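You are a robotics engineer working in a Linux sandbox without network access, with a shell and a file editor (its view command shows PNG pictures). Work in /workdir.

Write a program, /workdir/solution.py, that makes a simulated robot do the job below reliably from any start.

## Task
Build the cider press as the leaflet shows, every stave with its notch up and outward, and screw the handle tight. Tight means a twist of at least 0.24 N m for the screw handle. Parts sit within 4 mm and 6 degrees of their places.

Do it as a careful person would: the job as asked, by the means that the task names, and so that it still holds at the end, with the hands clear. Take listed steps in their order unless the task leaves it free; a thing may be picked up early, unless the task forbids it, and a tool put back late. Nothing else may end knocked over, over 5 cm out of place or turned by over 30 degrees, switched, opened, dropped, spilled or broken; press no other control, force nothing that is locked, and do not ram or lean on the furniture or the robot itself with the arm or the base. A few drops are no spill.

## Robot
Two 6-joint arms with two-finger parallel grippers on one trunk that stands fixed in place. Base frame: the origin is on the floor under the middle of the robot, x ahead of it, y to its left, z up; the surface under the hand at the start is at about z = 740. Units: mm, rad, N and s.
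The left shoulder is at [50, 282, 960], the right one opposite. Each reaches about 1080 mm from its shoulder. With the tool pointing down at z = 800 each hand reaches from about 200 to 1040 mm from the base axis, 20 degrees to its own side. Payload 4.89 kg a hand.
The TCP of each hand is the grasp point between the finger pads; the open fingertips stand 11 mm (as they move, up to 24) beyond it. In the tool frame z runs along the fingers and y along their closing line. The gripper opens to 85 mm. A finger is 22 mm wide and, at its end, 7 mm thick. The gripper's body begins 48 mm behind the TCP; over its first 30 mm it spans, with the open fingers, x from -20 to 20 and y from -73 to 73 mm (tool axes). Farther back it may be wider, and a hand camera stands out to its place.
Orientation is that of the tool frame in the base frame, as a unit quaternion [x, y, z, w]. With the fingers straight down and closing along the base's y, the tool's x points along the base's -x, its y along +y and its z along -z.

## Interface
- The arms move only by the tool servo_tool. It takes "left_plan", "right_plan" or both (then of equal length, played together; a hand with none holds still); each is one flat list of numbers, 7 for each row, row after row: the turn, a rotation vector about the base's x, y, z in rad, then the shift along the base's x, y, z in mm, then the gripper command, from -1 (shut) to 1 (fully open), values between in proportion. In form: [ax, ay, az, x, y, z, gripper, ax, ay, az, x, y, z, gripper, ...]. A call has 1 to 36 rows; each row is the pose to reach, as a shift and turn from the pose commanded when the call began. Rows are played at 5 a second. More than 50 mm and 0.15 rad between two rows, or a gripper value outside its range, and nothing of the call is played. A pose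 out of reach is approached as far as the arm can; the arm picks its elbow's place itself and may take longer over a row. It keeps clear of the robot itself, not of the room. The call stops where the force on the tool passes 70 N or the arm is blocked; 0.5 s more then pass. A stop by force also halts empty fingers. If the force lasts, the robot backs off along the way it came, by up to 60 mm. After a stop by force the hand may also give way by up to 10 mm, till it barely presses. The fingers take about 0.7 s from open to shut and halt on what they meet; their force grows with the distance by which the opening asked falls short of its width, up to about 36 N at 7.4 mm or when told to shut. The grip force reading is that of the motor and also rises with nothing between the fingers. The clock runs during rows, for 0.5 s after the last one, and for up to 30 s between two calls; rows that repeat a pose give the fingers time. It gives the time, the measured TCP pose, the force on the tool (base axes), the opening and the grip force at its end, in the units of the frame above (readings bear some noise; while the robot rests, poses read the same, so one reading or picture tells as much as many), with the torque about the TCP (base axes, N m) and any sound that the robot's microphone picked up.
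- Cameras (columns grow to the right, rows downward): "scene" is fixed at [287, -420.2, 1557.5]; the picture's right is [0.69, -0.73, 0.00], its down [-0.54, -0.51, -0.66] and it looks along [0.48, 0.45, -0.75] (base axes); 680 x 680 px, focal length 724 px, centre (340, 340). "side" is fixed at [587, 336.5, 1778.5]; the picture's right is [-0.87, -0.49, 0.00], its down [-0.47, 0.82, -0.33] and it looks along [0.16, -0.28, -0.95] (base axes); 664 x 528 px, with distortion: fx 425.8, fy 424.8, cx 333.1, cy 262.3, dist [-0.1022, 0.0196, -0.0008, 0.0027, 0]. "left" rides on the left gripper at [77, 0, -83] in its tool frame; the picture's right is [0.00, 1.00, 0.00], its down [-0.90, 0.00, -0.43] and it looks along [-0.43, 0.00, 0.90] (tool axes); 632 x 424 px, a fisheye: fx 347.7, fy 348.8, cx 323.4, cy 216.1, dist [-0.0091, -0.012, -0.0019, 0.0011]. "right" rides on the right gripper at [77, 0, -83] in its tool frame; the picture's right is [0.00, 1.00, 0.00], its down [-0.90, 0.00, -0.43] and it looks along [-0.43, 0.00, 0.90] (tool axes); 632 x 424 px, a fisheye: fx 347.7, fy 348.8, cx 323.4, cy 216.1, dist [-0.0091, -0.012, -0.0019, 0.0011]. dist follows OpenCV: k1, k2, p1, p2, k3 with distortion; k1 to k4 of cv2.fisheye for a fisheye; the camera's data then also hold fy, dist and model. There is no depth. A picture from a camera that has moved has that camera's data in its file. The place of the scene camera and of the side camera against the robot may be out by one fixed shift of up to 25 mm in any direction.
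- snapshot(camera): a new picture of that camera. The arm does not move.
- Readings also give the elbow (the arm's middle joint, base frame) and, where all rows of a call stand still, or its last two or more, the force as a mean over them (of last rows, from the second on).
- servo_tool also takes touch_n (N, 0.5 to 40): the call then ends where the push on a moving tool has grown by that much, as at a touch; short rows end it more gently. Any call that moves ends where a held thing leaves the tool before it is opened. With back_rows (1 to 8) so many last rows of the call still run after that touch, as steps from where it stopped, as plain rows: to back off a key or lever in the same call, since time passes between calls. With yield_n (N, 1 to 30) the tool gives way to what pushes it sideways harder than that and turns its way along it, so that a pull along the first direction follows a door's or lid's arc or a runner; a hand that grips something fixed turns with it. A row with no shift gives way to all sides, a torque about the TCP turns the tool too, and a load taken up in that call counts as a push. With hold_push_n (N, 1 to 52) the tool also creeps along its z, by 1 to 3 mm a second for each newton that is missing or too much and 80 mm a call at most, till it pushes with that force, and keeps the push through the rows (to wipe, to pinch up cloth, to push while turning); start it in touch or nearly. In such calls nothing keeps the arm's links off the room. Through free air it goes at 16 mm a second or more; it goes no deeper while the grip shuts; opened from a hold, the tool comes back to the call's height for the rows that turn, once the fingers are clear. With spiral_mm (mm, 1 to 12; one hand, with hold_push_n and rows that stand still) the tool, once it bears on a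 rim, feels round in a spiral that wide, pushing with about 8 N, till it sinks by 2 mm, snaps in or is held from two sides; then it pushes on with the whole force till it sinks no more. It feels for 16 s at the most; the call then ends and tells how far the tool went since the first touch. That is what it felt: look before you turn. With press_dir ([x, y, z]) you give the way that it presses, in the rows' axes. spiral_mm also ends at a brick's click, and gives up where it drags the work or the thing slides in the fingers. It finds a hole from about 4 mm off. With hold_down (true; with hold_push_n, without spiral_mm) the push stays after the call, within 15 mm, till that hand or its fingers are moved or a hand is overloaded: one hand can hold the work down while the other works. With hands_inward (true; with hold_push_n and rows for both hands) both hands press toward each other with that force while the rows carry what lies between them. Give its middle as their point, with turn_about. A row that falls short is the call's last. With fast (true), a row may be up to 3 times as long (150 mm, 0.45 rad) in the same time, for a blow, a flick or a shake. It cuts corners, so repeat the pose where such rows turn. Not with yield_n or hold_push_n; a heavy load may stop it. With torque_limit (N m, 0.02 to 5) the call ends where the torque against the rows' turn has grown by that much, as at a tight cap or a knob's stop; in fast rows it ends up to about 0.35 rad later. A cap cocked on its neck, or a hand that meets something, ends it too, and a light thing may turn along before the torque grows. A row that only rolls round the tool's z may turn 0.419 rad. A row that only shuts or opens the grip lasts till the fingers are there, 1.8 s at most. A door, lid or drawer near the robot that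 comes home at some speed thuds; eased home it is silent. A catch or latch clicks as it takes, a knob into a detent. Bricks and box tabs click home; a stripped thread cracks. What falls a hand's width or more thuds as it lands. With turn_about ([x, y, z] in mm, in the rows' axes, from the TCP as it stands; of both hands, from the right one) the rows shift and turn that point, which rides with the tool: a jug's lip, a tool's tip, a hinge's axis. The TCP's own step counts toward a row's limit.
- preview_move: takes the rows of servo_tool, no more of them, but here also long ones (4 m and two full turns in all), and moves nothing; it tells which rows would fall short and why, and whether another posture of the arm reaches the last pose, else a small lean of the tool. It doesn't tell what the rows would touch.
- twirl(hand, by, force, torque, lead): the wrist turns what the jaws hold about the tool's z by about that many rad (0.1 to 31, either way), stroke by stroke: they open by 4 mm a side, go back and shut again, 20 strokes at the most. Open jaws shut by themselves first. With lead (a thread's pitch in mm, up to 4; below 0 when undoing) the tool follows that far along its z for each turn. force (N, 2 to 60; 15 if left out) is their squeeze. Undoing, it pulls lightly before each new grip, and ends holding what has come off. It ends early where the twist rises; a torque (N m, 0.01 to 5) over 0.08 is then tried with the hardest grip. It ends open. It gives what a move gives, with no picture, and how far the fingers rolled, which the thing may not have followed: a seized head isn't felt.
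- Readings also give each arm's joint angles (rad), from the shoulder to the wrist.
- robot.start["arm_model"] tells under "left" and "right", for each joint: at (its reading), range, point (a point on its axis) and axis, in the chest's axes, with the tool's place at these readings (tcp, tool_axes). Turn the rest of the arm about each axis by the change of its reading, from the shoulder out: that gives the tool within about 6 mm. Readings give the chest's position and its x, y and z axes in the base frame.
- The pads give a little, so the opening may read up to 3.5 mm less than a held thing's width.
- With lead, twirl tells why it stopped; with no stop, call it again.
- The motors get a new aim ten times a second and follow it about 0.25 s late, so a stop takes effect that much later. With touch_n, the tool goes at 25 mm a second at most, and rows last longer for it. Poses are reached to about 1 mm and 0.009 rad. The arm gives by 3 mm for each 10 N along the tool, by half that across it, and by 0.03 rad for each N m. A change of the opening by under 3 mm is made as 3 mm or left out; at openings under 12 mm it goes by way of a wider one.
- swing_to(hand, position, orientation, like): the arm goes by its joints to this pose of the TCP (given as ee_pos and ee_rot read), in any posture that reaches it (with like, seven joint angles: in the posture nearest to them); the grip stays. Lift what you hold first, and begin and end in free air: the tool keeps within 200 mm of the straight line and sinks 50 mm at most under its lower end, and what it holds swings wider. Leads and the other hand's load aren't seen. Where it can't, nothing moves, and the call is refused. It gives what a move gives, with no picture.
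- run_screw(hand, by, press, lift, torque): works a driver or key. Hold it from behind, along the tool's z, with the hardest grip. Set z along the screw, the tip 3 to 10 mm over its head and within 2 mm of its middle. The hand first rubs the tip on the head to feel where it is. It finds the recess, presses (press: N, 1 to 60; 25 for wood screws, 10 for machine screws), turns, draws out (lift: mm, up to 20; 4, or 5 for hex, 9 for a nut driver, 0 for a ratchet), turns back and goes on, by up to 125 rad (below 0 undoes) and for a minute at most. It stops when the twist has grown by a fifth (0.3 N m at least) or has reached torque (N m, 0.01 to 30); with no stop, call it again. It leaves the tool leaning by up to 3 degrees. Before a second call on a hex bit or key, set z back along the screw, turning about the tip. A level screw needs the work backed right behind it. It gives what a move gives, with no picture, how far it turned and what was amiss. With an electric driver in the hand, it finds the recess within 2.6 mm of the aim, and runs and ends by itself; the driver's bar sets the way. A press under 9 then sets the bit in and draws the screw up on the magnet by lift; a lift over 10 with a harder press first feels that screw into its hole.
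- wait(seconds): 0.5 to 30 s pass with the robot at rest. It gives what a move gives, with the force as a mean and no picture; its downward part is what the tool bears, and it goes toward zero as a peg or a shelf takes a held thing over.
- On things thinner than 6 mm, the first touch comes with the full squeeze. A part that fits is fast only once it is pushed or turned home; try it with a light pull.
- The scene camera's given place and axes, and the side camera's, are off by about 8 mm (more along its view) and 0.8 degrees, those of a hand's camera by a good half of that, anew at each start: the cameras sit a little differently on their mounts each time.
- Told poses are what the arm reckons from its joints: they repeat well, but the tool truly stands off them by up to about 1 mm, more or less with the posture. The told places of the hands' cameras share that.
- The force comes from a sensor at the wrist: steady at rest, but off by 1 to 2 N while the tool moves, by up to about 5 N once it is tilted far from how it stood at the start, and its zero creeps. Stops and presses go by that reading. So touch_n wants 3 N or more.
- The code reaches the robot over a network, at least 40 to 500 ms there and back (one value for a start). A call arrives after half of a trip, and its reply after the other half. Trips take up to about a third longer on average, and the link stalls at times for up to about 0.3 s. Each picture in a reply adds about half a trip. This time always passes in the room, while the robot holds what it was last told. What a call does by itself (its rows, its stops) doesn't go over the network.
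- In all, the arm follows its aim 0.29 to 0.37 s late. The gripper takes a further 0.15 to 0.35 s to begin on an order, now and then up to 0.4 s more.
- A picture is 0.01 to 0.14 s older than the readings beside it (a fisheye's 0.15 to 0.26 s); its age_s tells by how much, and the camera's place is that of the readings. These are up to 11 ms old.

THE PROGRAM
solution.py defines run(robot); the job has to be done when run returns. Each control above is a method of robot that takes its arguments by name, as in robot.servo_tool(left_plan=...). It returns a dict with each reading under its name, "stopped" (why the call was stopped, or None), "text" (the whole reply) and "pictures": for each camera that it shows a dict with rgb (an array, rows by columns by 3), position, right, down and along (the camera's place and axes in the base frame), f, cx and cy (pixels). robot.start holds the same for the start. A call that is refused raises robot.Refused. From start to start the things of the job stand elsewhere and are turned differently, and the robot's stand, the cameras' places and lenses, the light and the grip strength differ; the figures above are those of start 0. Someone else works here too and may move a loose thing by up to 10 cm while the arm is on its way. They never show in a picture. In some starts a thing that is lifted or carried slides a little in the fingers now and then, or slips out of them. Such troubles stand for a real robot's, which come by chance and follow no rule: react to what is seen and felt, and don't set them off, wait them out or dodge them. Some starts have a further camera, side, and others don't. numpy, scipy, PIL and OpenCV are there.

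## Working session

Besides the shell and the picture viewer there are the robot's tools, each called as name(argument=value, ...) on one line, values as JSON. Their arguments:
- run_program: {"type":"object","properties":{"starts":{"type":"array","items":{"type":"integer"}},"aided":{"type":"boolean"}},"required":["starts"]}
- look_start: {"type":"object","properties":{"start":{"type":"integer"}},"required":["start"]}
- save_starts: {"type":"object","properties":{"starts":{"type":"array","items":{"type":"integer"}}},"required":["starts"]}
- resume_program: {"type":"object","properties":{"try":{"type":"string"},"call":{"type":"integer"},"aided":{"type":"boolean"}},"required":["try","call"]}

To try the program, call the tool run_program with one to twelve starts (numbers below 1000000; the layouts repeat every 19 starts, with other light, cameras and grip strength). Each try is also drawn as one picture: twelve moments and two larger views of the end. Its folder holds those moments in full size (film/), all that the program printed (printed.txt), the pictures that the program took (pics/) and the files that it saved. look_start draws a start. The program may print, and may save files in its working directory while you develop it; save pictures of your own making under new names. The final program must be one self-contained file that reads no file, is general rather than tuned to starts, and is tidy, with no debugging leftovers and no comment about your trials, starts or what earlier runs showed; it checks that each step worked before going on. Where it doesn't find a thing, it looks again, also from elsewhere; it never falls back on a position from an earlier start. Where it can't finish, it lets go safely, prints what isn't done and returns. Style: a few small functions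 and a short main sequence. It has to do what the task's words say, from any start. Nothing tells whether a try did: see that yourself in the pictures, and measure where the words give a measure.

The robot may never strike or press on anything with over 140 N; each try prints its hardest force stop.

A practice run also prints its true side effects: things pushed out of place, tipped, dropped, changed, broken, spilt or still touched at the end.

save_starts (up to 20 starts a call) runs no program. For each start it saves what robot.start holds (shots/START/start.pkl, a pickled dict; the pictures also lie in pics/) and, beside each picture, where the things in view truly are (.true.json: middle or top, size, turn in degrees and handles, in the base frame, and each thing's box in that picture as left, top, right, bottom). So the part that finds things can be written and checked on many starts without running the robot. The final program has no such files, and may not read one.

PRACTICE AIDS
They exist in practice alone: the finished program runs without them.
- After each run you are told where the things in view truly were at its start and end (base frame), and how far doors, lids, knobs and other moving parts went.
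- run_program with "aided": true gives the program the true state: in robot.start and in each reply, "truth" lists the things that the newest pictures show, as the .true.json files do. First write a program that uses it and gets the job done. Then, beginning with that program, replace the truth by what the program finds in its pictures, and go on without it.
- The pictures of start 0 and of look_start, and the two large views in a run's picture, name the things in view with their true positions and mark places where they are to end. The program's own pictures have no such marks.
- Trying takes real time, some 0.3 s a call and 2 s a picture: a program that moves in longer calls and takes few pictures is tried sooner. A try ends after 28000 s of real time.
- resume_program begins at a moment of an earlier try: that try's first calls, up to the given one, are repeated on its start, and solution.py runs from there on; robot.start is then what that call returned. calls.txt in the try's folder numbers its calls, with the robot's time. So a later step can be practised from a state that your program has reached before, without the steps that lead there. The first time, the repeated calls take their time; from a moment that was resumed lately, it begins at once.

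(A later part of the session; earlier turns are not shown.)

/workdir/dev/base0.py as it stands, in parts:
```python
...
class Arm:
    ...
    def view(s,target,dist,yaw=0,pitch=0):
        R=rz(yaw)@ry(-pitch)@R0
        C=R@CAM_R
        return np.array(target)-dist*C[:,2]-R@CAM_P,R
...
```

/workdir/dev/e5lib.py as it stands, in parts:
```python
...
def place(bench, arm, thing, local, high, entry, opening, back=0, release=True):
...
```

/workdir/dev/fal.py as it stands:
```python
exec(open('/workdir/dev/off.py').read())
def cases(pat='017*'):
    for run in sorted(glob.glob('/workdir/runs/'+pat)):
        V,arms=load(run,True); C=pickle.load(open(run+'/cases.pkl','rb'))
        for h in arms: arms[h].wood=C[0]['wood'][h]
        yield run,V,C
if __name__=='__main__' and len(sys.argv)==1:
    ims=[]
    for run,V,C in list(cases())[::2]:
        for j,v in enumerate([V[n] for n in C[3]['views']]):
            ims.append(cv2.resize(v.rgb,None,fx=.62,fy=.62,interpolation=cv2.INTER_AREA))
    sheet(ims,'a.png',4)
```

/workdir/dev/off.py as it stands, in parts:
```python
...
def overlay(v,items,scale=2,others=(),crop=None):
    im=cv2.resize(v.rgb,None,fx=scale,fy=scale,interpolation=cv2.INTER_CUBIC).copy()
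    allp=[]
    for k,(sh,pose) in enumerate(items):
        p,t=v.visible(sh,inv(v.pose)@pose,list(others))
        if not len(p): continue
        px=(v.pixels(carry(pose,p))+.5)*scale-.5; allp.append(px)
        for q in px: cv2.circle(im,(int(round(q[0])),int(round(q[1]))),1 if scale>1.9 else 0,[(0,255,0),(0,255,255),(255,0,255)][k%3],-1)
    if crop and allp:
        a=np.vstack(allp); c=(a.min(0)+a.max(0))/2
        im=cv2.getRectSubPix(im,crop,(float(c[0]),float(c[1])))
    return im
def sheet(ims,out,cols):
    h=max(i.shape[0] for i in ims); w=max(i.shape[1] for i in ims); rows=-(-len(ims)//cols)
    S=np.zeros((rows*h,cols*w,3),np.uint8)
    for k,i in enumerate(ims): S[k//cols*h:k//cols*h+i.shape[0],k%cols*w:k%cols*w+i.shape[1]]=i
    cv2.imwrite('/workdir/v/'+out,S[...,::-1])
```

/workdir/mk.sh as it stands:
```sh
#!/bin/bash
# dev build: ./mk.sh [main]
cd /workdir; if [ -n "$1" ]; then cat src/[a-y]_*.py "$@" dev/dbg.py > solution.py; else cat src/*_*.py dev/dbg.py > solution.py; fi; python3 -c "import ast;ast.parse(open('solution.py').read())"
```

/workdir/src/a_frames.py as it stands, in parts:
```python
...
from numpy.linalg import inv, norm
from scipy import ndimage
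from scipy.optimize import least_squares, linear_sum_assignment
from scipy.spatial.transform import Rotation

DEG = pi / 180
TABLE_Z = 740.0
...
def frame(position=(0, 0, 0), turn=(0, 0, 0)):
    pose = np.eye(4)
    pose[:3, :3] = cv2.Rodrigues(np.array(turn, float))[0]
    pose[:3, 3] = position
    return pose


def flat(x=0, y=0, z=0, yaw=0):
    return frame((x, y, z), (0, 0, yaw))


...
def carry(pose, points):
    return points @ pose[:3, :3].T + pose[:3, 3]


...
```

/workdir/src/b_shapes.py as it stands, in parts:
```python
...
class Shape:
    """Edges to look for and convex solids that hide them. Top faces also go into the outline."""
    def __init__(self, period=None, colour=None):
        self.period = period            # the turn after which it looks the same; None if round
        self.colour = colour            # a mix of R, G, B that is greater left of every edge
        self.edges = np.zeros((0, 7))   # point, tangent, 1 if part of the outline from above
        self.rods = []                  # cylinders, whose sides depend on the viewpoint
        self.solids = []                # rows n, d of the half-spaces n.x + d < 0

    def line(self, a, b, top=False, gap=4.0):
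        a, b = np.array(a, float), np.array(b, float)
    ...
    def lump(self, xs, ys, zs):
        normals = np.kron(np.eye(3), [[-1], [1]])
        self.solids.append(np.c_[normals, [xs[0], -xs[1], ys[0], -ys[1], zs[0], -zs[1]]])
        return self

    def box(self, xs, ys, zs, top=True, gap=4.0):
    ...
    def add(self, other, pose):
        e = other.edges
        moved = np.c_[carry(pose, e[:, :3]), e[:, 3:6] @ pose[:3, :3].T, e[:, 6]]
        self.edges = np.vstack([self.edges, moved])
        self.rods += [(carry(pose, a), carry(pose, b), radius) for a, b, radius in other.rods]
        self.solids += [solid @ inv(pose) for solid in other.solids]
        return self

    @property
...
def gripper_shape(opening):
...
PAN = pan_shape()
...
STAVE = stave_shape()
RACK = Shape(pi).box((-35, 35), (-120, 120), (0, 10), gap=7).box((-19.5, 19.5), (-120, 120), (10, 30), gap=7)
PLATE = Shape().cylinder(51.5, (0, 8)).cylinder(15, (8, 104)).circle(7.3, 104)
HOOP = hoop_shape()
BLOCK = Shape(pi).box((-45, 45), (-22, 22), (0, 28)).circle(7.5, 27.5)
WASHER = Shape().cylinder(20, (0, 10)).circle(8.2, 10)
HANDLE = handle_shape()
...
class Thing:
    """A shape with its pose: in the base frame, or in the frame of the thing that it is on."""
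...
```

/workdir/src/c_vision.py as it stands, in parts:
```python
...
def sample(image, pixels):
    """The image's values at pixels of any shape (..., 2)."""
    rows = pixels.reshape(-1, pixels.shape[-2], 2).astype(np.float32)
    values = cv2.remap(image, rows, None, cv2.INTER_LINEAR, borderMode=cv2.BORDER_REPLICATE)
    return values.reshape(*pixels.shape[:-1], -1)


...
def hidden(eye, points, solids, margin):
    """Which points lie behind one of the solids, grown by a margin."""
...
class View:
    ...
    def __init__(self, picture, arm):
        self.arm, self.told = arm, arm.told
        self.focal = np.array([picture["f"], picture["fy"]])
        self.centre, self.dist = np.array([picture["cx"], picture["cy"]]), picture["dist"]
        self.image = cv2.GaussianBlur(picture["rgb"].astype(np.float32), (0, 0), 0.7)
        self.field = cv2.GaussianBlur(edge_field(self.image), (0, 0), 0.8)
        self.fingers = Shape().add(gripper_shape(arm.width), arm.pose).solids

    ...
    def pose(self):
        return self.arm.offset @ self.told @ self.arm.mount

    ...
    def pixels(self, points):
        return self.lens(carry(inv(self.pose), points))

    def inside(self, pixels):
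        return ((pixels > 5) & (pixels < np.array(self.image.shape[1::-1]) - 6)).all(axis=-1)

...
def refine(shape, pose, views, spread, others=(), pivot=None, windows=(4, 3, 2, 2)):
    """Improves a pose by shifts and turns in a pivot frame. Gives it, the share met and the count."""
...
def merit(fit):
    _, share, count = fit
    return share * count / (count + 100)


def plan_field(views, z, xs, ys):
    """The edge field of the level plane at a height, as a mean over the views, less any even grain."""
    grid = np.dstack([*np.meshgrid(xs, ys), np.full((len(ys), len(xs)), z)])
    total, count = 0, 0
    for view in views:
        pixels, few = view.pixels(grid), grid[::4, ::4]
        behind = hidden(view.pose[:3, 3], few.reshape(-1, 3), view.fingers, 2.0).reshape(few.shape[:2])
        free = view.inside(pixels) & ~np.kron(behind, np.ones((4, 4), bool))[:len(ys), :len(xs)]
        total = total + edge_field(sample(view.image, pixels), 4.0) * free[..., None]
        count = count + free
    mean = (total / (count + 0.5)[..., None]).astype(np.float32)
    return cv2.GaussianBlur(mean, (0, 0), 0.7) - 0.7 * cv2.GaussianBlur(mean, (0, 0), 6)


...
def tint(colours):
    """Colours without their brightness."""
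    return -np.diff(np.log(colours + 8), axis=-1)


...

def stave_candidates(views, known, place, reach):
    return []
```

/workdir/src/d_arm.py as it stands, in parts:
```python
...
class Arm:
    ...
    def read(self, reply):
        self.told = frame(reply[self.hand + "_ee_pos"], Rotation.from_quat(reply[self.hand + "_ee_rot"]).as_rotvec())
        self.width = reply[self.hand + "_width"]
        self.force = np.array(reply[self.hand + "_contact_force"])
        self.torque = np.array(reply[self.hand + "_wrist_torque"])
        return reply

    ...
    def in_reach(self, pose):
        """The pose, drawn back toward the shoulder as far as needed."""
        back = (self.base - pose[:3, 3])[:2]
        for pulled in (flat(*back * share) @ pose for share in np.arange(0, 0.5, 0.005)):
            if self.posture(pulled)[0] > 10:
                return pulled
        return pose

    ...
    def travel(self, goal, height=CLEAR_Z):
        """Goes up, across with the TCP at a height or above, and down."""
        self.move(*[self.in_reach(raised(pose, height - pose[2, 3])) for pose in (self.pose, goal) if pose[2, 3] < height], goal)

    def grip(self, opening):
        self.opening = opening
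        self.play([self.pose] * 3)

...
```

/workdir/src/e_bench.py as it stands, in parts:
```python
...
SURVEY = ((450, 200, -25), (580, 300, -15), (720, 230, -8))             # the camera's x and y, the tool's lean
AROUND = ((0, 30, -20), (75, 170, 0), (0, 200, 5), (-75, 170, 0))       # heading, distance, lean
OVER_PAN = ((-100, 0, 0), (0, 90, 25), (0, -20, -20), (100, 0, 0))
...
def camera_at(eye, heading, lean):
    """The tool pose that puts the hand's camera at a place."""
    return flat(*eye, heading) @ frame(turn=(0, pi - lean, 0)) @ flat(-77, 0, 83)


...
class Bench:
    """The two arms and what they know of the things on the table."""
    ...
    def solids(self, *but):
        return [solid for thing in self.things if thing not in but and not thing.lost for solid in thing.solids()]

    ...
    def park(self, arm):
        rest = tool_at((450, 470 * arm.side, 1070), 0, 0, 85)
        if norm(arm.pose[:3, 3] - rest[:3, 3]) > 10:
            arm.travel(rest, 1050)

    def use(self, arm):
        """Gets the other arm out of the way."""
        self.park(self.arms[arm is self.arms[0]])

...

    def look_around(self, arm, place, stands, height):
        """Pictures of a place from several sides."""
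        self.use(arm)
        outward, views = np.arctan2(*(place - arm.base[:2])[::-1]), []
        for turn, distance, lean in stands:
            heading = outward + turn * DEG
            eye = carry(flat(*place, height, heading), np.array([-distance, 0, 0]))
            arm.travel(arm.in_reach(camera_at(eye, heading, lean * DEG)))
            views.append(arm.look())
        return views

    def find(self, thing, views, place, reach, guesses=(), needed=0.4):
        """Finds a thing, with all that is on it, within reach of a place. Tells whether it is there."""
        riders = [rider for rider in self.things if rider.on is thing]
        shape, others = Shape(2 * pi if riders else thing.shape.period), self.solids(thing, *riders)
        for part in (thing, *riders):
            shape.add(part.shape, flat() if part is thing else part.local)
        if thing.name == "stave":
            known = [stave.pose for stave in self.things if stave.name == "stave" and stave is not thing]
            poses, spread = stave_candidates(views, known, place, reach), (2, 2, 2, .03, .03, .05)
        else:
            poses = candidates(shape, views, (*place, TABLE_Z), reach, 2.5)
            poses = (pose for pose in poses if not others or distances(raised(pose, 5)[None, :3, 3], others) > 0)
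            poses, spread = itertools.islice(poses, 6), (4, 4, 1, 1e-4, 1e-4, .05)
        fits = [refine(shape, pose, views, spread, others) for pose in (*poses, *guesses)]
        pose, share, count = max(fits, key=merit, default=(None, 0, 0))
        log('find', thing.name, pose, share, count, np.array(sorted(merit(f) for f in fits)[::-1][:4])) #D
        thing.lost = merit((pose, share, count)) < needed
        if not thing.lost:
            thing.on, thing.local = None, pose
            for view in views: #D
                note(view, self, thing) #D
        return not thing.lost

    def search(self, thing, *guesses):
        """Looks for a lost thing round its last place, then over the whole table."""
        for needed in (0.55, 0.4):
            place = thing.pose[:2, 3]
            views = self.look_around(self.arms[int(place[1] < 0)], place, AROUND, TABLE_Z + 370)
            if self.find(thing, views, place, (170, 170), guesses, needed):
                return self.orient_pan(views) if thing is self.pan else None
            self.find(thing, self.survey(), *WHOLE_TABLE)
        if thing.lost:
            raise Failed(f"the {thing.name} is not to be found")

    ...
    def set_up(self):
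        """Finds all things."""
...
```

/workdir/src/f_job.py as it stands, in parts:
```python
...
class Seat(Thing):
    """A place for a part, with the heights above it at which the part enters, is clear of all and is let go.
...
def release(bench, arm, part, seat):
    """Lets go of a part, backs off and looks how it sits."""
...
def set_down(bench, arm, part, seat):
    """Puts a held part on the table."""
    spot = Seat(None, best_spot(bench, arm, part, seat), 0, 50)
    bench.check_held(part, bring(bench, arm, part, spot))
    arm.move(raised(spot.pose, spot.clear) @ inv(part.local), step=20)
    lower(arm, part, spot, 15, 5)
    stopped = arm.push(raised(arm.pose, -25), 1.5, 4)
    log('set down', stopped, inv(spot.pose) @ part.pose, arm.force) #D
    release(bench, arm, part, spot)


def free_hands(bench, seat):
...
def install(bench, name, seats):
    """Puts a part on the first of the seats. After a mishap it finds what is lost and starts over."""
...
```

View /workdir/v/a.png

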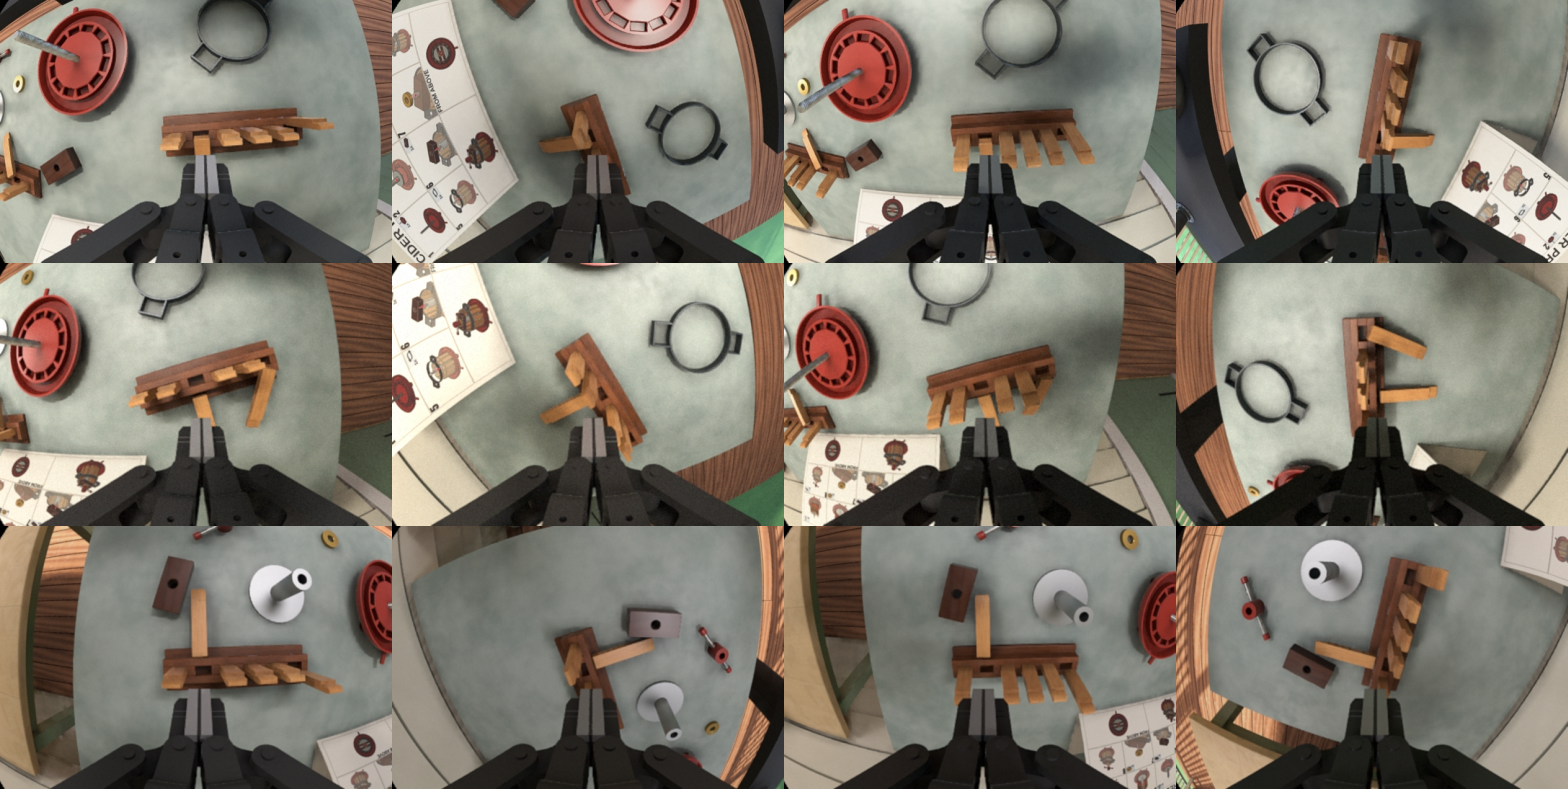

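```bash
cd /workdir && cat > dev/fal2.py <<'EOF'
exec(open('/workdir/dev/fal.py').read().replace("__main__","x"))
ims=[]
for run,V,C in cases():
    c=C[3]; out=[]
    for n in c['views']:
        v=V[n]; d=tint(v.image)-v.arm.wood
        # stats on known staves and rack
        st=[p for a,p,l in c['things'] if a=='stave' and not l]; rk=[p for a,p,l in c['things'] if a=='rack']
        def col(P,sol):
            px=v.pixels(P); ok=v.inside(px)&~hidden(v.pose[:3,3],P,v.fingers+sol,3); return sample(d.astype(np.float32),px[ok]) if ok.any() else np.zeros((0,2))
        sol=[s@inv(p) for p in st for s in STAVE.solids]
        out.append((col(np.vstack([carry(p,np.array([(-2,y,z) for y in(-5,5) for z in range(45,105,4)])) for p in st]),[]),
                    col(np.vstack([carry(p,np.array([(x,y,z) for x,z in((-28,10),(28,10),(14,30),(-14,30)) for y in range(-110,110,4)])) for p in rk]),sol)))
    a=np.vstack([o[0] for o in out]); b=np.vstack([o[1] for o in out]); M=np.array([[1,1],[1,-1]])
    print(run[-2:],v.arm.wood,'stave',np.percentile(a@M,[10,50,90],axis=0).T.ravel(),'rack',np.percentile(b@M,[10,50,90],axis=0).T.ravel())
    v=V[c['views'][3]]; d=(tint(v.image)-v.arm.wood)@M
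    m=(abs(d[...,0])<.27)&(abs(d[...,1]+.02)<.11); im=v.rgb.copy(); im[m]=(0,0,255); ims.append(cv2.resize(im,None,fx=.8,fy=.8,interpolation=cv2.INTER_AREA))
sheet(ims,'a.png',3)
EOF
python3 dev/fal2.py
```

```text
29 [0.33 0.41] stave [-0.08 -0.01  0.09 -0.02  0.01  0.04] rack [-0.19 -0.    0.12  0.04  0.2   0.23]
30 [0.35 0.46] stave [-0.08  0.01  0.11 -0.04 -0.    0.03] rack [-0.22  0.01  0.12  0.12  0.22  0.25]
32 [0.34 0.44] stave [-0.04  0.03  0.17 -0.04 -0.    0.05] rack [-0.29 -0.02  0.12  0.08  0.21  0.25]
33 [0.34 0.37] stave [-0.01  0.05  0.15 -0.03 -0.    0.03] rack [-0.22  0.02  0.12  0.04  0.21  0.24]
35 [0.35 0.39] stave [-0.04  0.02  0.09 -0.03  0.    0.04] rack [-0.18 -0.04  0.09  0.06  0.2   0.24]
38 [0.31 0.39] stave [-0.11  0.03  0.14 -0.02  0.01  0.05] rack [-0.2  -0.03  0.12  0.19  0.23  0.26]
```

View /workdir/v/a.png

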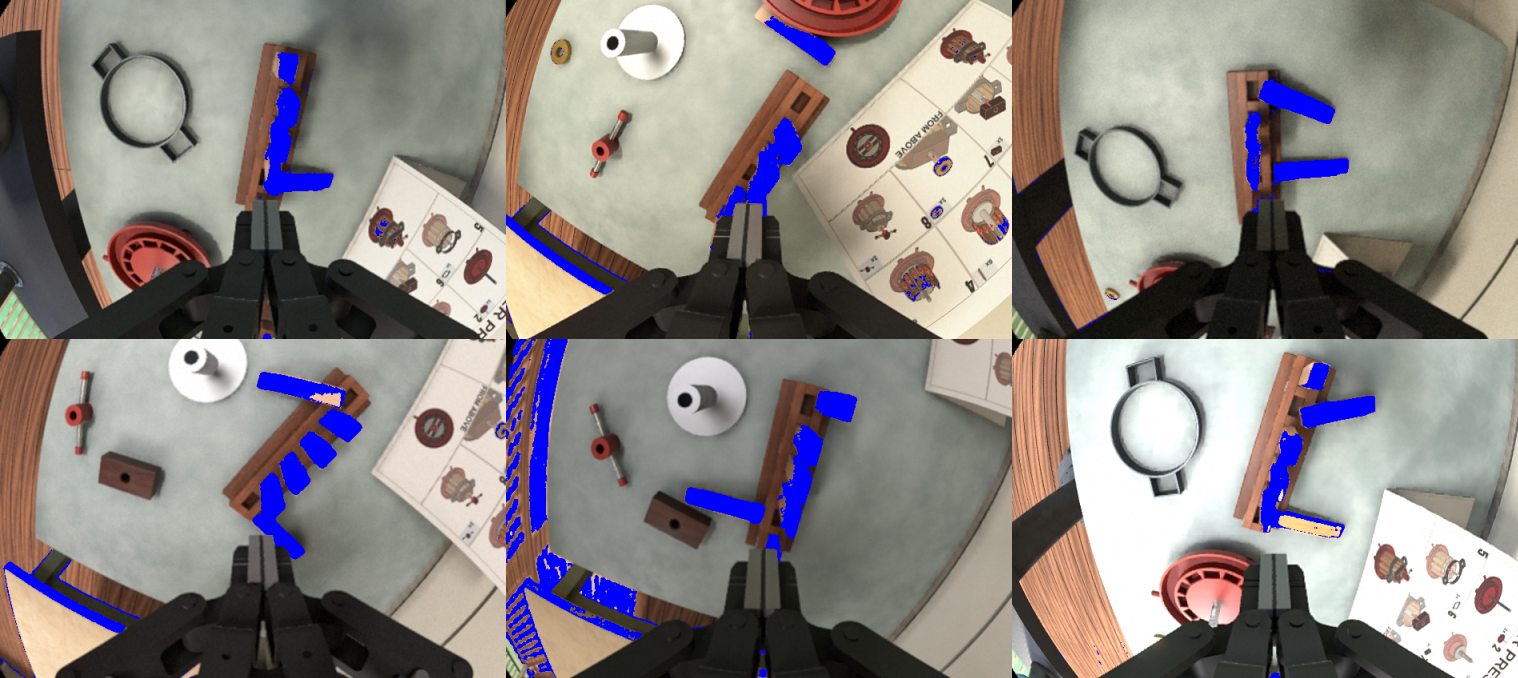

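```bash
cd /workdir && python3 - <<'EOF'
p='/workdir/src/c_vision.py'; s=open(p).read()
s=s[:s.index('def stave_candidates')]+'''def stave_marks(view, known):
    """Per pixel: above zero on small patches of the staves' tint, below zero elsewhere, zero on known staves."""
    warmth, redness = np.moveaxis((tint(view.image) - view.arm.wood) @ [[1, 1], [1, -1]], -1, 0)
    wood = ((abs(warmth + 0.05) < 0.35) & (abs(redness + 0.08) < 0.165)).astype(np.float32)
    marks = 2 * wood - 1 - 2 * np.maximum(cv2.blur(wood, (91, 91)) - 0.5, 0) * wood
    corners = np.array(list(itertools.product((-8, 8), (-13.5, 13.5), (0, 113))))
    for pose in known:
        cv2.fillConvexPoly(marks, cv2.convexHull(view.pixels(carry(pose, corners)).round().astype(np.int32)), 0)
    return cv2.GaussianBlur(np.pad(marks[3:-3, 3:-3], 3), (0, 0), 1.5)


def stave_candidates(views, known, place, reach):
    """Yields poses in which a stave, standing or fallen, fills the patches of its tint in all views."""
    rng, marks = np.random.default_rng(0), [stave_marks(view, known) for view in views]
    body = np.array(list(itertools.product((-5, 5), (-10.5, 10.5), np.linspace(-54, 54, 7))))

    def votes(points):
        seen = sum(sample(mark, view.pixels(points))[..., 0] for view, mark in zip(views, marks))
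        return seen - np.maximum(TABLE_Z - 1 - points[..., 2], 0)

    low, high = (*np.subtract(place, reach), TABLE_Z + 3), (*np.add(place, reach), TABLE_Z + 130)
    seeds = rng.uniform(low, high, (int(reach[0] * reach[1] / 100), 1000, 3))
    seeds = seeds.reshape(-1, 3)[np.argsort(-votes(seeds).ravel())[:2000]]
    for _ in range(3):
        near = norm(seeds - seeds[:1], axis=1) < 90
        if not near.any():
            return
        middles, turns = rng.choice(seeds[near][:300], 3000), Rotation.random(3000, rng)
        for size in np.geomspace(6, 0.5, 9):
            best = np.argsort(-votes(middles[:, None] + body @ turns.inv().as_matrix()).sum(axis=1))[:40].repeat(25)
            steps = size * rng.normal(size=(len(best), 6)) * (np.arange(len(best)) % 25 > 0)[:, None]
            middles, turns = middles[best] + steps[:, :3], turns[best] * Rotation.from_rotvec(steps[:, 3:] * (.02, .02, .1))
        for flip in (np.zeros(3), *np.eye(3) * pi):
            yield frame(middles[0], turns[0].as_rotvec()) @ frame(turn=flip) @ flat(z=-56)
        seeds = seeds[~near]


'''
open(p,'w').write(s)
EOF
cat > dev/fal3.py <<'EOF'
exec(open('/workdir/dev/fal.py').read().replace("__main__","x"))
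SH={'pan':PAN,'rack':RACK,'stave':STAVE,'hoop':HOOP,'plate':PLATE,'block':BLOCK,'handle':HANDLE,'washer':WASHER}
def log(*a): pass
def note(*a): pass
import io,contextlib
ims=[]
for run,V,C in cases(sys.argv[1] if len(sys.argv)>1 else '017*'):
    b=Bench.__new__(Bench); b.things=[Thing(a,SH[a],p) for a,p,l in C[0]['things']]; st=[t for t in b.things if t.name=='stave']
    for c in C:
        part=st[c['k']]; part.lost=True; views=[V[n] for n in c['views']]; t0=time.time()
        known=[s.pose for s in st if s is not part]; others=b.solids(part)
        P=list(stave_candidates(views,known,c['place'],(170,170))); t1=time.time()
        fits=[refine(STAVE,p,views,(2,2,2,.03,.03,.05),others,p@flat(z=56)) for p in P]; m=np.array([merit(f) for f in fits]); i=m.argmax(); pose=fits[i][0]
        part.local=pose; part.lost=False
        print(run[-2:],c['k'],carry(pose,np.array([0,0,56.])).round(),'tilt %.0f'%(np.arccos(pose[2,2])/DEG),'x.z %.2f y.z %.2f'%(pose[2,0],pose[2,1]),'shift %.1f'%norm((pose-P[i])@[0,0,56,1]),m,fits[i][2],'%.1f %.1f'%(t1-t0,time.time()-t1))
        for v in views[1::2]: ims.append(overlay(v,[(STAVE,pose)],1.3,others,(190,190)))
sheet(ims,'a.png',8)
EOF
python3 dev/fal3.py
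```

```text
29 1 [ 522. -128.  766.] tilt 108 x.z -0.03 y.z 0.95 shift 2.2 [0.23 0.27 0.28 0.23] 517 0.3 0.1
29 6 [558. 488. 795.] tilt 3 x.z 0.04 y.z 0.03 shift 4.4 [0.35 0.36 0.28 0.35 0.26 0.3  0.33 0.28 0.18 0.17 0.18 0.27] 215 0.4 0.4
29 4 [ 521. -127.  763.] tilt 108 x.z 0.95 y.z -0.12 shift 2.3 [0.29 0.29 0.28 0.29 0.56 0.65 0.66 0.55 0.15 0.22 0.2  0.16] 337 0.4 0.4
29 10 [564. 487. 808.] tilt 172 x.z -0.14 y.z 0.03 shift 2.2 [0.16 0.22 0.19 0.2  0.3  0.32 0.29 0.32 0.15 0.12 0.19 0.16] 238 0.4 0.3
30 1 [698. 428. 760.] tilt 74 x.z -0.14 y.z 0.95 shift 4.0 [0.23 0.21 0.24 0.17 0.2  0.19 0.13 0.2  0.31 0.22 0.3  0.32] 267 0.4 0.3
30 6 [712. -12. 751.] tilt 86 x.z -0.31 y.z 0.95 shift 3.7 [0.29 0.34 0.31 0.28 0.17 0.11 0.14 0.17] 505 0.3 0.2
30 5 [682. 437. 767.] tilt 70 x.z 0.93 y.z 0.14 shift 1.5 [0.28 0.24 0.29 0.27 0.38 0.32 0.32 0.45 0.23 0.2  0.17 0.22] 268 0.4 0.4
30 9 [ 774. -190.  798.] tilt 177 x.z 0.05 y.z -0.02 shift 3.4 [0.33 0.38 0.37 0.29 0.19 0.31 0.27 0.25 0.32 0.3  0.3  0.3 ] 178 0.4 0.4
32 1 [ 717. -137.  768.] tilt 110 x.z -0.17 y.z -0.93 shift 2.5 [0.56 0.72 0.53 0.53 0.27 0.25 0.21 0.25 0.18 0.11 0.12 0.21] 520 0.4 0.5
32 6 [743. 457. 769.] tilt 114 x.z -0.08 y.z -0.91 shift 1.2 [0.34 0.39 0.35 0.32 0.28 0.3  0.32 0.3  0.23 0.2  0.19 0.19] 362 0.5 0.5
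32 4 [ 760. -235.  794.] tilt 174 x.z 0.10 y.z 0.03 shift 1.2 [0.22 0.32 0.32 0.29 0.29 0.27 0.3  0.32] 164 0.4 0.3
32 9 [752. 457. 763.] tilt 72 x.z -0.94 y.z 0.11 shift 1.8 [0.27 0.26 0.27 0.29 0.46 0.53 0.57 0.51 0.25 0.2  0.19 0.24] 265 0.5 0.5
33 0 [789. 427. 781.] tilt 59 x.z -0.08 y.z 0.85 shift 4.0 [0.3  0.34 0.32 0.31 0.29 0.32 0.33 0.29] 421 0.3 0.3
33 6 [ 713. -103.  769.] tilt 106 x.z 0.08 y.z -0.96 shift 3.2 [0.25 0.2  0.2  0.26 0.13 0.14 0.19 0.18 0.   0.11 0.11 0.13] 472 0.4 0.4
33 4 [803. 422. 765.] tilt 111 x.z 0.93 y.z 0.01 shift 5.0 [0.23 0.29 0.29 0.25 0.5  0.58 0.52 0.47 0.33 0.35 0.3  0.37] 185 0.5 0.5
33 11 [ 719. -107.  758.] tilt 79 x.z -0.36 y.z 0.91 shift 3.2 [0.34 0.29 0.3  0.35 0.28 0.26 0.35 0.29 0.25 0.24 0.28 0.28] 257 0.5 0.5
35 1 [641. 389. 788.] tilt 32 x.z 0.08 y.z 0.53 shift 3.3 [0.2  0.23 0.23 0.24 0.15 0.16 0.16 0.15] 300 0.3 0.3
35 6 [ 700. -185.  796.] tilt 2 x.z 0.03 y.z 0.01 shift 2.5 [0.3  0.26 0.32 0.3  0.24 0.24 0.24 0.16 0.14 0.14 0.15 0.13] 275 0.4 0.4
35 4 [618. 269. 792.] tilt 10 x.z 0.17 y.z 0.04 shift 1.1 [0.28 0.27 0.27 0.24 0.23 0.22 0.19 0.26 0.21 0.2  0.2  0.2 ] 246 0.4 0.5
35 10 [ 634. -363.  754.] tilt 92 x.z 0.01 y.z -1.00 shift 4.2 [0.27 0.26 0.28 0.26 0.2  0.21 0.19 0.23 0.19 0.21 0.21 0.23] 448 0.4 0.4
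38 1 [ 836. -285.  803.] tilt 179 x.z -0.02 y.z -0.02 shift 1.1 [0.26 0.24 0.24 0.23 0.23 0.31 0.29 0.25 0.14 0.17 0.21 0.15] 112 0.4 0.4
38 7 [875. 442. 824.] tilt 5 x.z -0.06 y.z -0.06 shift 2.1 [0.28 0.3  0.31 0.28 0.27 0.21 0.22 0.13 0.32 0.23 0.25 0.27] 190 0.4 0.4
38 3 [ 887. -150.  782.] tilt 126 x.z -0.16 y.z -0.79 shift 2.3 [0.26 0.26 0.28 0.25 0.23 0.3  0.28 0.26 0.21 0.22 0.19 0.22] 321 0.4 0.4
38 11 [896. 239. 759.] tilt 80 x.z 0.32 y.z 0.93 shift 2.0 [0.28 0.32 0.35 0.31 0.3  0.34 0.3  0.3  0.27 0.31 0.23 0.29] 344 0.4 0.5
```

View /workdir/v/a.png

```text
read_image /workdir/v/a.png failed: ret.returncode=1, ret.stderr=b'convert: the picture is 6576x3306 pixels; each side may be at most 4096\n'
```

```bash
cd /workdir && python3 - <<'EOF'
p='/workdir/src/b_shapes.py'; s=open(p).read()
s=s.replace('''        self.solids = []                # rows n, d of the half-spaces n.x + d < 0
''','''        self.solids = []                # rows n, d of the half-spaces n.x + d < 0
        self.corners = []               # of those solids that are boxes
''')
s=s.replace('''        self.solids.append(np.c_[normals, [xs[0], -xs[1], ys[0], -ys[1], zs[0], -zs[1]]])
''','''        self.solids.append(np.c_[normals, [xs[0], -xs[1], ys[0], -ys[1], zs[0], -zs[1]]])
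        self.corners.append(np.array(list(itertools.product(xs, ys, zs))))
''')
s=s.replace('''        self.solids += [solid @ inv(pose) for solid in other.solids]
''','''        self.solids += [solid @ inv(pose) for solid in other.solids]
        self.corners += [carry(pose, corners) for corners in other.corners]
''')
open(p,'w').write(s)
p='/workdir/src/c_vision.py'; s=open(p).read()
s=s.replace("self.fingers = Shape().add(gripper_shape(arm.width), arm.pose).solids","self.gripper = Shape().add(gripper_shape(arm.width), arm.pose)").replace("self.fingers","self.gripper.solids").replace("view.fingers","view.gripper.solids")
s=s[:s.index('def stave_marks')]+'''def stave_marks(view, known):
    """Per pixel: 1 on small patches of the staves' tint, -1 on other tints, 0 on the gripper and on known staves."""
    warmth, redness = np.moveaxis((tint(view.image) - view.arm.wood) @ [[1, 1], [1, -1]], -1, 0)
    wood = ((abs(warmth + 0.05) < 0.35) & (abs(redness + 0.08) < 0.165)).astype(np.float32)
    marks = 2 * wood - 1 - 2 * np.maximum(cv2.blur(wood, (91, 91)) - 0.5, 0) * wood
    for corners in view.gripper.corners + [carry(pose, box) for pose in known for box in STAVE.corners]:
        hull = cv2.convexHull(view.pixels(corners).round().astype(np.int32))
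        cv2.polylines(cv2.fillConvexPoly(marks, hull, 0), [hull], True, 0, 3)
    return cv2.GaussianBlur(np.pad(marks[3:-3, 3:-3], 3), (0, 0), 2)


def stave_candidates(views, known, place, reach):
    """Yields poses in which a stave, standing or fallen, best covers the patches of its tint in all views."""
    rng, marks, half = np.random.default_rng(0), [stave_marks(view, known) for view in views], np.array([6.5, 12, 56])
    faces = np.eye(3)[[0] * 60 + [1] * 32 + [2] * 8]
    skin = np.where(faces, np.resize([1, -1], (100, 1)), qmc.Halton(3, seed=0).random(100) * 2 - 1) * half

    def cover(middles, turns):
        points, normals = middles[:, None] + skin @ turns.inv().as_matrix(), faces @ turns.inv().as_matrix()
        total = -0.3 * np.maximum(TABLE_Z - 1 - points[..., 2], 0)
        for view, mark in zip(views, marks):
            ray = middles - view.pose[:3, 3]
            facing = abs(normals @ (ray / norm(ray, axis=1)[:, None])[..., None])
            total = total + (sample(mark, view.pixels(points)) * facing)[..., 0]
        return total.sum(axis=1)

    low, high = (*np.subtract(place, reach), TABLE_Z + 3), (*np.add(place, reach), TABLE_Z + 130)
    seeds = rng.uniform(low, high, (int(reach[0] * reach[1] / 100), 1000, 3))
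    votes = sum(sample(mark, view.pixels(seeds)) for view, mark in zip(views, marks))
    seeds = seeds.reshape(-1, 3)[np.argsort(-votes.ravel())[:2000]]
    for _ in range(3):
        near = norm(seeds - seeds[:1], axis=1) < 90
        if not near.any():
            return
        middles, turns = rng.choice(seeds[near][:300], 3000), Rotation.random(3000, rng)
        for size in np.geomspace(8, 0.6, 12):
            best = np.argsort(-cover(middles, turns))[:40].repeat(20)
            steps = size * rng.normal(size=(len(best), 6)) * (np.arange(len(best)) % 20 > 0)[:, None]
            middles, turns = middles[best] + steps[:, :3], turns[best] * Rotation.from_rotvec(steps[:, 3:] * (.02, .02, .12))
        for flip in (np.zeros(3), *np.eye(3) * pi):
            yield frame(middles[0], turns[0].as_rotvec()) @ frame(turn=flip) @ flat(z=-56)
        seeds = seeds[~near]


'''
open(p,'w').write(s)
p='/workdir/src/a_frames.py'; s=open(p).read()
s=s.replace('from scipy import ndimage\n','').replace('import Rotation\n','import Rotation\nfrom scipy.stats import qmc\n')
open(p,'w').write(s)
p='/workdir/dev/off.py'; s=open(p).read()
s=s.replace("""        a=np.vstack(allp); c=(a.min(0)+a.max(0))/2
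        im=cv2.getRectSubPix(im,crop,(float(c[0]),float(c[1])))""","""        a=np.vstack(allp); c=(a.min(0)+a.max(0))/2
        im=cv2.getRectSubPix(im,crop,(float(c[0]),float(c[1])))
    elif crop: im=cv2.resize(im,crop)""")
open(p,'w').write(s)
EOF
python3 dev/fal3.py
```

```text
29 1 [ 521. -127.  764.] tilt 108 x.z 0.93 y.z -0.22 shift 1.6 [0.62 0.52 0.51 0.52] 534 0.4 0.1
29 6 [556. 488. 824.] tilt 0 x.z 0.00 y.z 0.00 shift 2.3 [0.44 0.65 0.58 0.5  0.62 0.5  0.46 0.53 0.35 0.32 0.31 0.29] 233 1.0 0.3
29 4 [ 537. -207.  828.] tilt 4 x.z 0.05 y.z 0.04 shift 1.4 [0.4  0.48 0.46 0.45] 300 0.4 0.1
29 10 [608. 327. 763.] tilt 110 x.z 0.94 y.z -0.01 shift 2.2 [0.6  0.54 0.55 0.55 0.62 0.52 0.53 0.56] 332 0.7 0.2
30 1 [698. 431. 762.] tilt 108 x.z 0.94 y.z 0.10 shift 1.6 [0.6  0.39 0.44 0.42 0.61 0.39 0.48 0.41 0.15 0.2  0.21 0.16] 337 1.0 0.4
30 6 [949.  92. 822.] tilt 132 x.z 0.47 y.z 0.57 shift 1.0 [0.3  0.4  0.39 0.32 0.38 0.41 0.41 0.4  0.13 0.21 0.21 0.13] 102 1.0 0.3
30 5 [656. 275. 829.] tilt 4 x.z -0.07 y.z -0.00 shift 1.0 [0.44 0.47 0.49 0.46 0.37 0.32 0.32 0.36 0.22 0.24 0.25 0.23] 306 1.0 0.3
30 9 [ 774. -191.  826.] tilt 1 x.z -0.02 y.z -0.01 shift 3.4 [0.48 0.46 0.48 0.47 0.47 0.42 0.44 0.45 0.39 0.35 0.3  0.4 ] 187 0.9 0.3
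32 1 [ 717. -137.  768.] tilt 110 x.z -0.18 y.z -0.93 shift 3.9 [0.5  0.51 0.72 0.53 0.37 0.32 0.34 0.37 0.19 0.19 0.19 0.18] 518 1.1 0.4
32 6 [755. 456. 764.] tilt 107 x.z 0.94 y.z 0.14 shift 1.4 [0.39 0.5  0.56 0.44 0.51 0.35 0.32 0.38 0.24 0.31 0.3  0.26] 342 1.1 0.4
32 4 [ 759. -234.  828.] tilt 3 x.z 0.05 y.z 0.00 shift 3.3 [0.17 0.17 0.15 0.19 0.39 0.48 0.45 0.4  0.38 0.36 0.45 0.37] 274 1.0 0.3
32 9 [794. 364. 752.] tilt 96 x.z 0.99 y.z 0.09 shift 2.5 [0.55 0.52 0.56 0.44 0.21 0.18 0.19 0.2 ] 358 0.7 0.2
33 0 [802. 423. 765.] tilt 110 x.z 0.94 y.z -0.01 shift 3.1 [0.67 0.5  0.54 0.61 0.66 0.47 0.51 0.61] 410 0.7 0.2
33 6 [ 715. -103.  764.] tilt 109 x.z 0.93 y.z -0.17 shift 2.6 [0.59 0.46 0.48 0.41 0.51 0.53 0.5  0.59] 508 0.7 0.3
33 4 [762. 275. 752.] tilt 96 x.z 0.99 y.z -0.07 shift 1.0 [0.63 0.47 0.52 0.56 0.29 0.3  0.28 0.25] 367 0.7 0.2
33 11 [ 800. -308.  751.] tilt 96 x.z 0.99 y.z 0.02 shift 1.4 [0.59 0.59 0.63 0.53 0.35 0.31 0.39 0.4 ] 416 0.7 0.2
35 1 [677. 387. 764.] tilt 110 x.z 0.94 y.z -0.03 shift 3.1 [0.62 0.49 0.53 0.56] 350 0.4 0.1
35 6 [ 697. -188.  823.] tilt 0 x.z 0.00 y.z 0.00 shift 3.3 [0.49 0.55 0.53 0.54 0.08 0.17 0.18 0.08 0.19 0.2  0.19 0.  ] 253 1.0 0.3
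35 4 [613. 272. 826.] tilt 4 x.z -0.07 y.z 0.01 shift 8.4 [0.47 0.49 0.51 0.51 0.4  0.49 0.51 0.51 0.26 0.33 0.41 0.34] 327 1.0 0.3
35 10 [ 632. -363.  751.] tilt 96 x.z -0.99 y.z -0.09 shift 0.6 [0.36 0.35 0.3  0.34 0.58 0.64 0.55 0.51] 422 0.7 0.2
38 1 [ 893. -149.  763.] tilt 107 x.z 0.94 y.z -0.16 shift 0.7 [0.59 0.39 0.37 0.54 0.26 0.24 0.2  0.2 ] 318 0.7 0.2
38 7 [926. 409. 763.] tilt 108 x.z 0.93 y.z -0.18 shift 1.7 [0.6  0.44 0.4  0.48 0.23 0.25 0.22 0.23] 314 0.7 0.2
38 3 [ 846. -249.  825.] tilt 0 x.z 0.00 y.z 0.00 shift 2.2 [0.46 0.5  0.49 0.45 0.24 0.19 0.21 0.24] 135 0.7 0.2
38 11 [906. 239. 752.] tilt 97 x.z 0.99 y.z -0.07 shift 1.4 [0.59 0.46 0.49 0.58 0.22 0.2  0.2  0.23 0.27 0.26 0.25 0.24] 330 1.0 0.4
```

View /workdir/v/a.png

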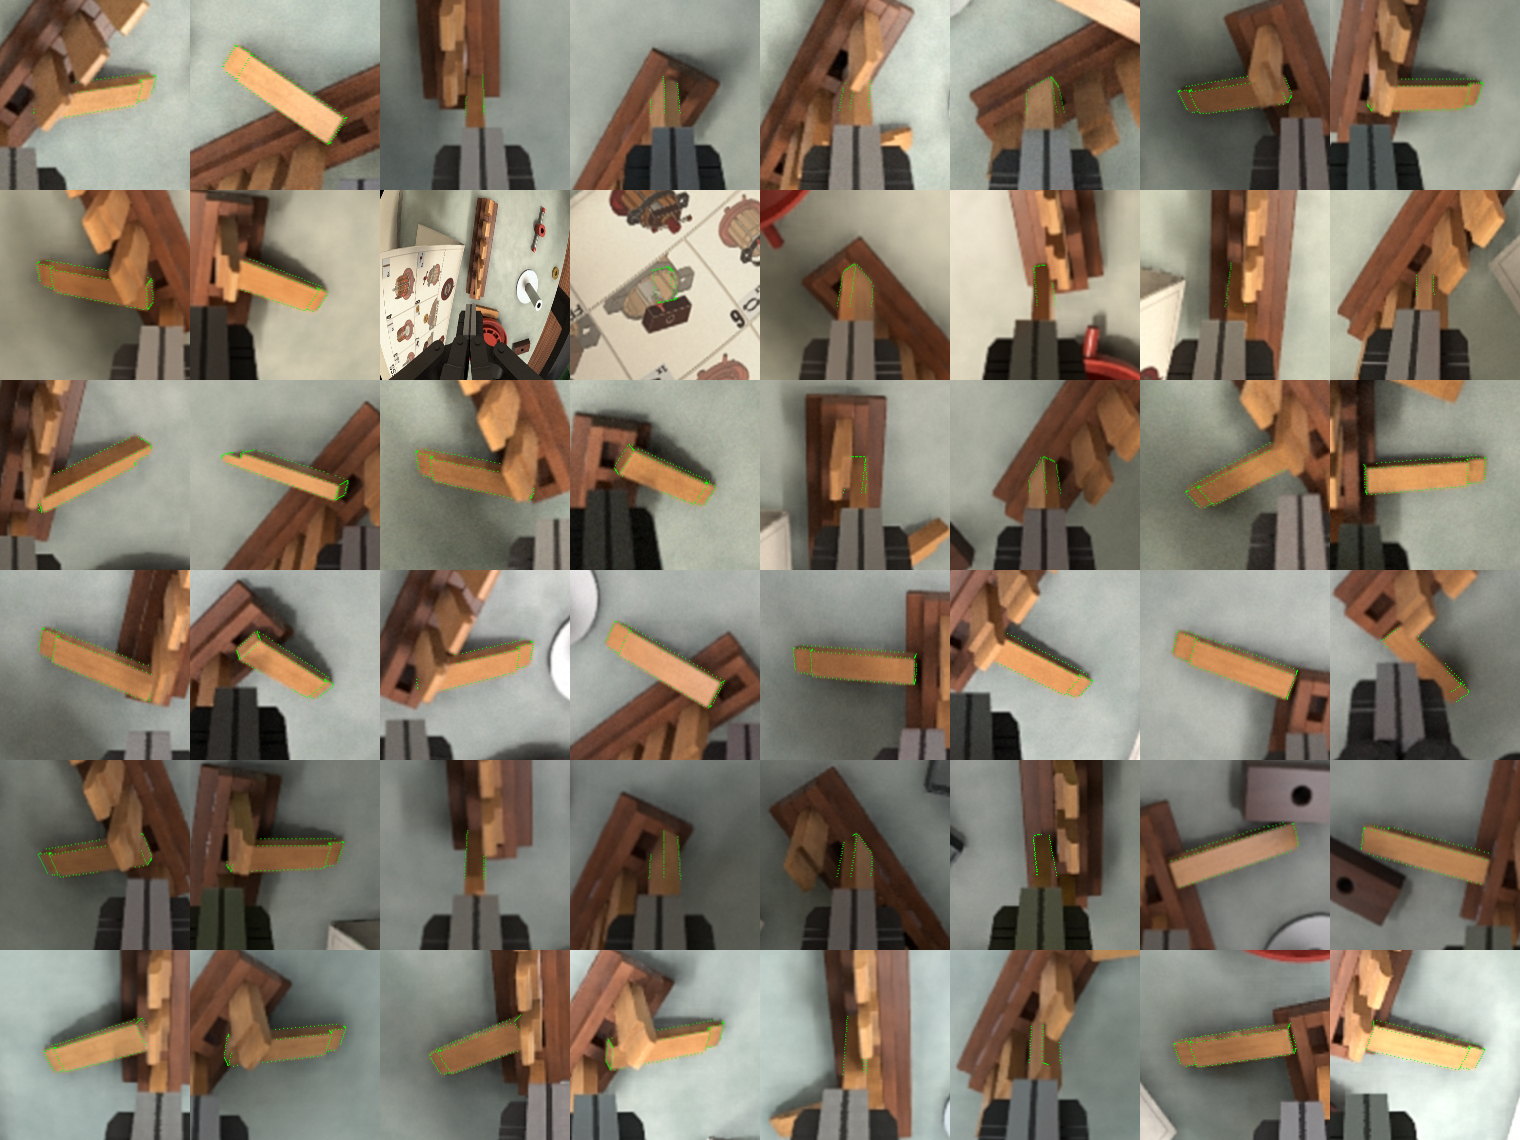

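```bash
cd /workdir && python3 - <<'EOF'
p='/workdir/src/e_bench.py'; s=open(p).read()
s=s.replace("AROUND = ((0, 30, -20), (75, 170, 0), (0, 200, 5), (-75, 170, 0))  ","AROUND = ((0, 0, -8), (75, 150, 18), (0, 190, 22), (-75, 150, 18))")
s=s.replace('''    def look_around(self, arm, place, stands, height):
        """Pictures of a place from several sides."""
        self.use(arm)
        outward, views = np.arctan2(*(place - arm.base[:2])[::-1]), []
        for turn, distance, lean in stands:
            heading = outward + turn * DEG
            eye = carry(flat(*place, height, heading), np.array([-distance, 0, 0]))
            arm.travel(arm.in_reach(camera_at(eye, heading, lean * DEG)))
''','''    def look_around(self, place):
        """Pictures of a place from several sides."""
        arm, views = self.arms[int(place[1] < 0)], []
        self.use(arm)
        for turn, distance, lean in AROUND:
            heading = np.arctan2(*(place - arm.base[:2])[::-1]) + turn * DEG
            eye = carry(flat(*place, TABLE_Z + 350, heading), np.array([-distance, 0, 0]))
            arm.travel(arm.in_reach(camera_at(eye, heading, lean * DEG)))
            if arm.opening < 85:
                arm.grip(85)
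''')
s=s.replace("self.look_around(self.arms[int(place[1] < 0)], place, AROUND, TABLE_Z + 370)","self.look_around(place)")
s=s.replace('''        fits = [refine(shape, pose, views, spread, others) for pose in (*poses, *guesses)]''','''        fits = [refine(shape, pose, views, spread, others, pose @ frame(shape.middle)) for pose in (*poses, *guesses)]''')
open(p,'w').write(s)
p='/workdir/src/f_job.py'; s=open(p).read()
s=s.replace('''    release(bench, arm, part, spot)
''','''    release(bench, arm, part, spot)
    part.lost = part.name == "stave"        # a look from all sides shows where its notch is
''')
open(p,'w').write(s)
EOF
cat > dev/e10.py <<'EOF'
def run(robot):
    bench = Bench(robot); bench.set_up(); pan = bench.pan
    rng = np.random.default_rng(int(abs(pan.pose[0, 3]) * 10))
    global INJECT
    INJECT = lambda p, g: (rng.uniform(25, 90), rng.choice([-1, 1]) * rng.uniform(5, 22), rng.uniform(-10, 10)) if not hasattr(p, 'dropped') and not setattr(p, 'dropped', 1) else None
    sockets = [Seat(pan, flat(yaw=k * pi / 6) @ flat(60.5, 0, 24), 16, 125) for k in range(12)]
    try:
        for k in range(3): install(bench, "stave", sockets[k:])
    except Failed as t: print('GAVE UP', t)
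    for a in bench.arms: bench.park(a)
EOF
./mk.sh dev/e10.py
cat > lg.sh <<'EOF'
#!/bin/bash
# condensed log
for d in /workdir/runs/$1*; do echo "--- $(basename $d)"; tail -n +11 $d/log.txt | grep -E "${2:-==|TROUBLE|MISS|find|spot|set down|sits|INJ|SLID|TURNED}" | cut -c1-${3:-170}; done
EOF
chmod +x lg.sh
```

```text
(no output)
```

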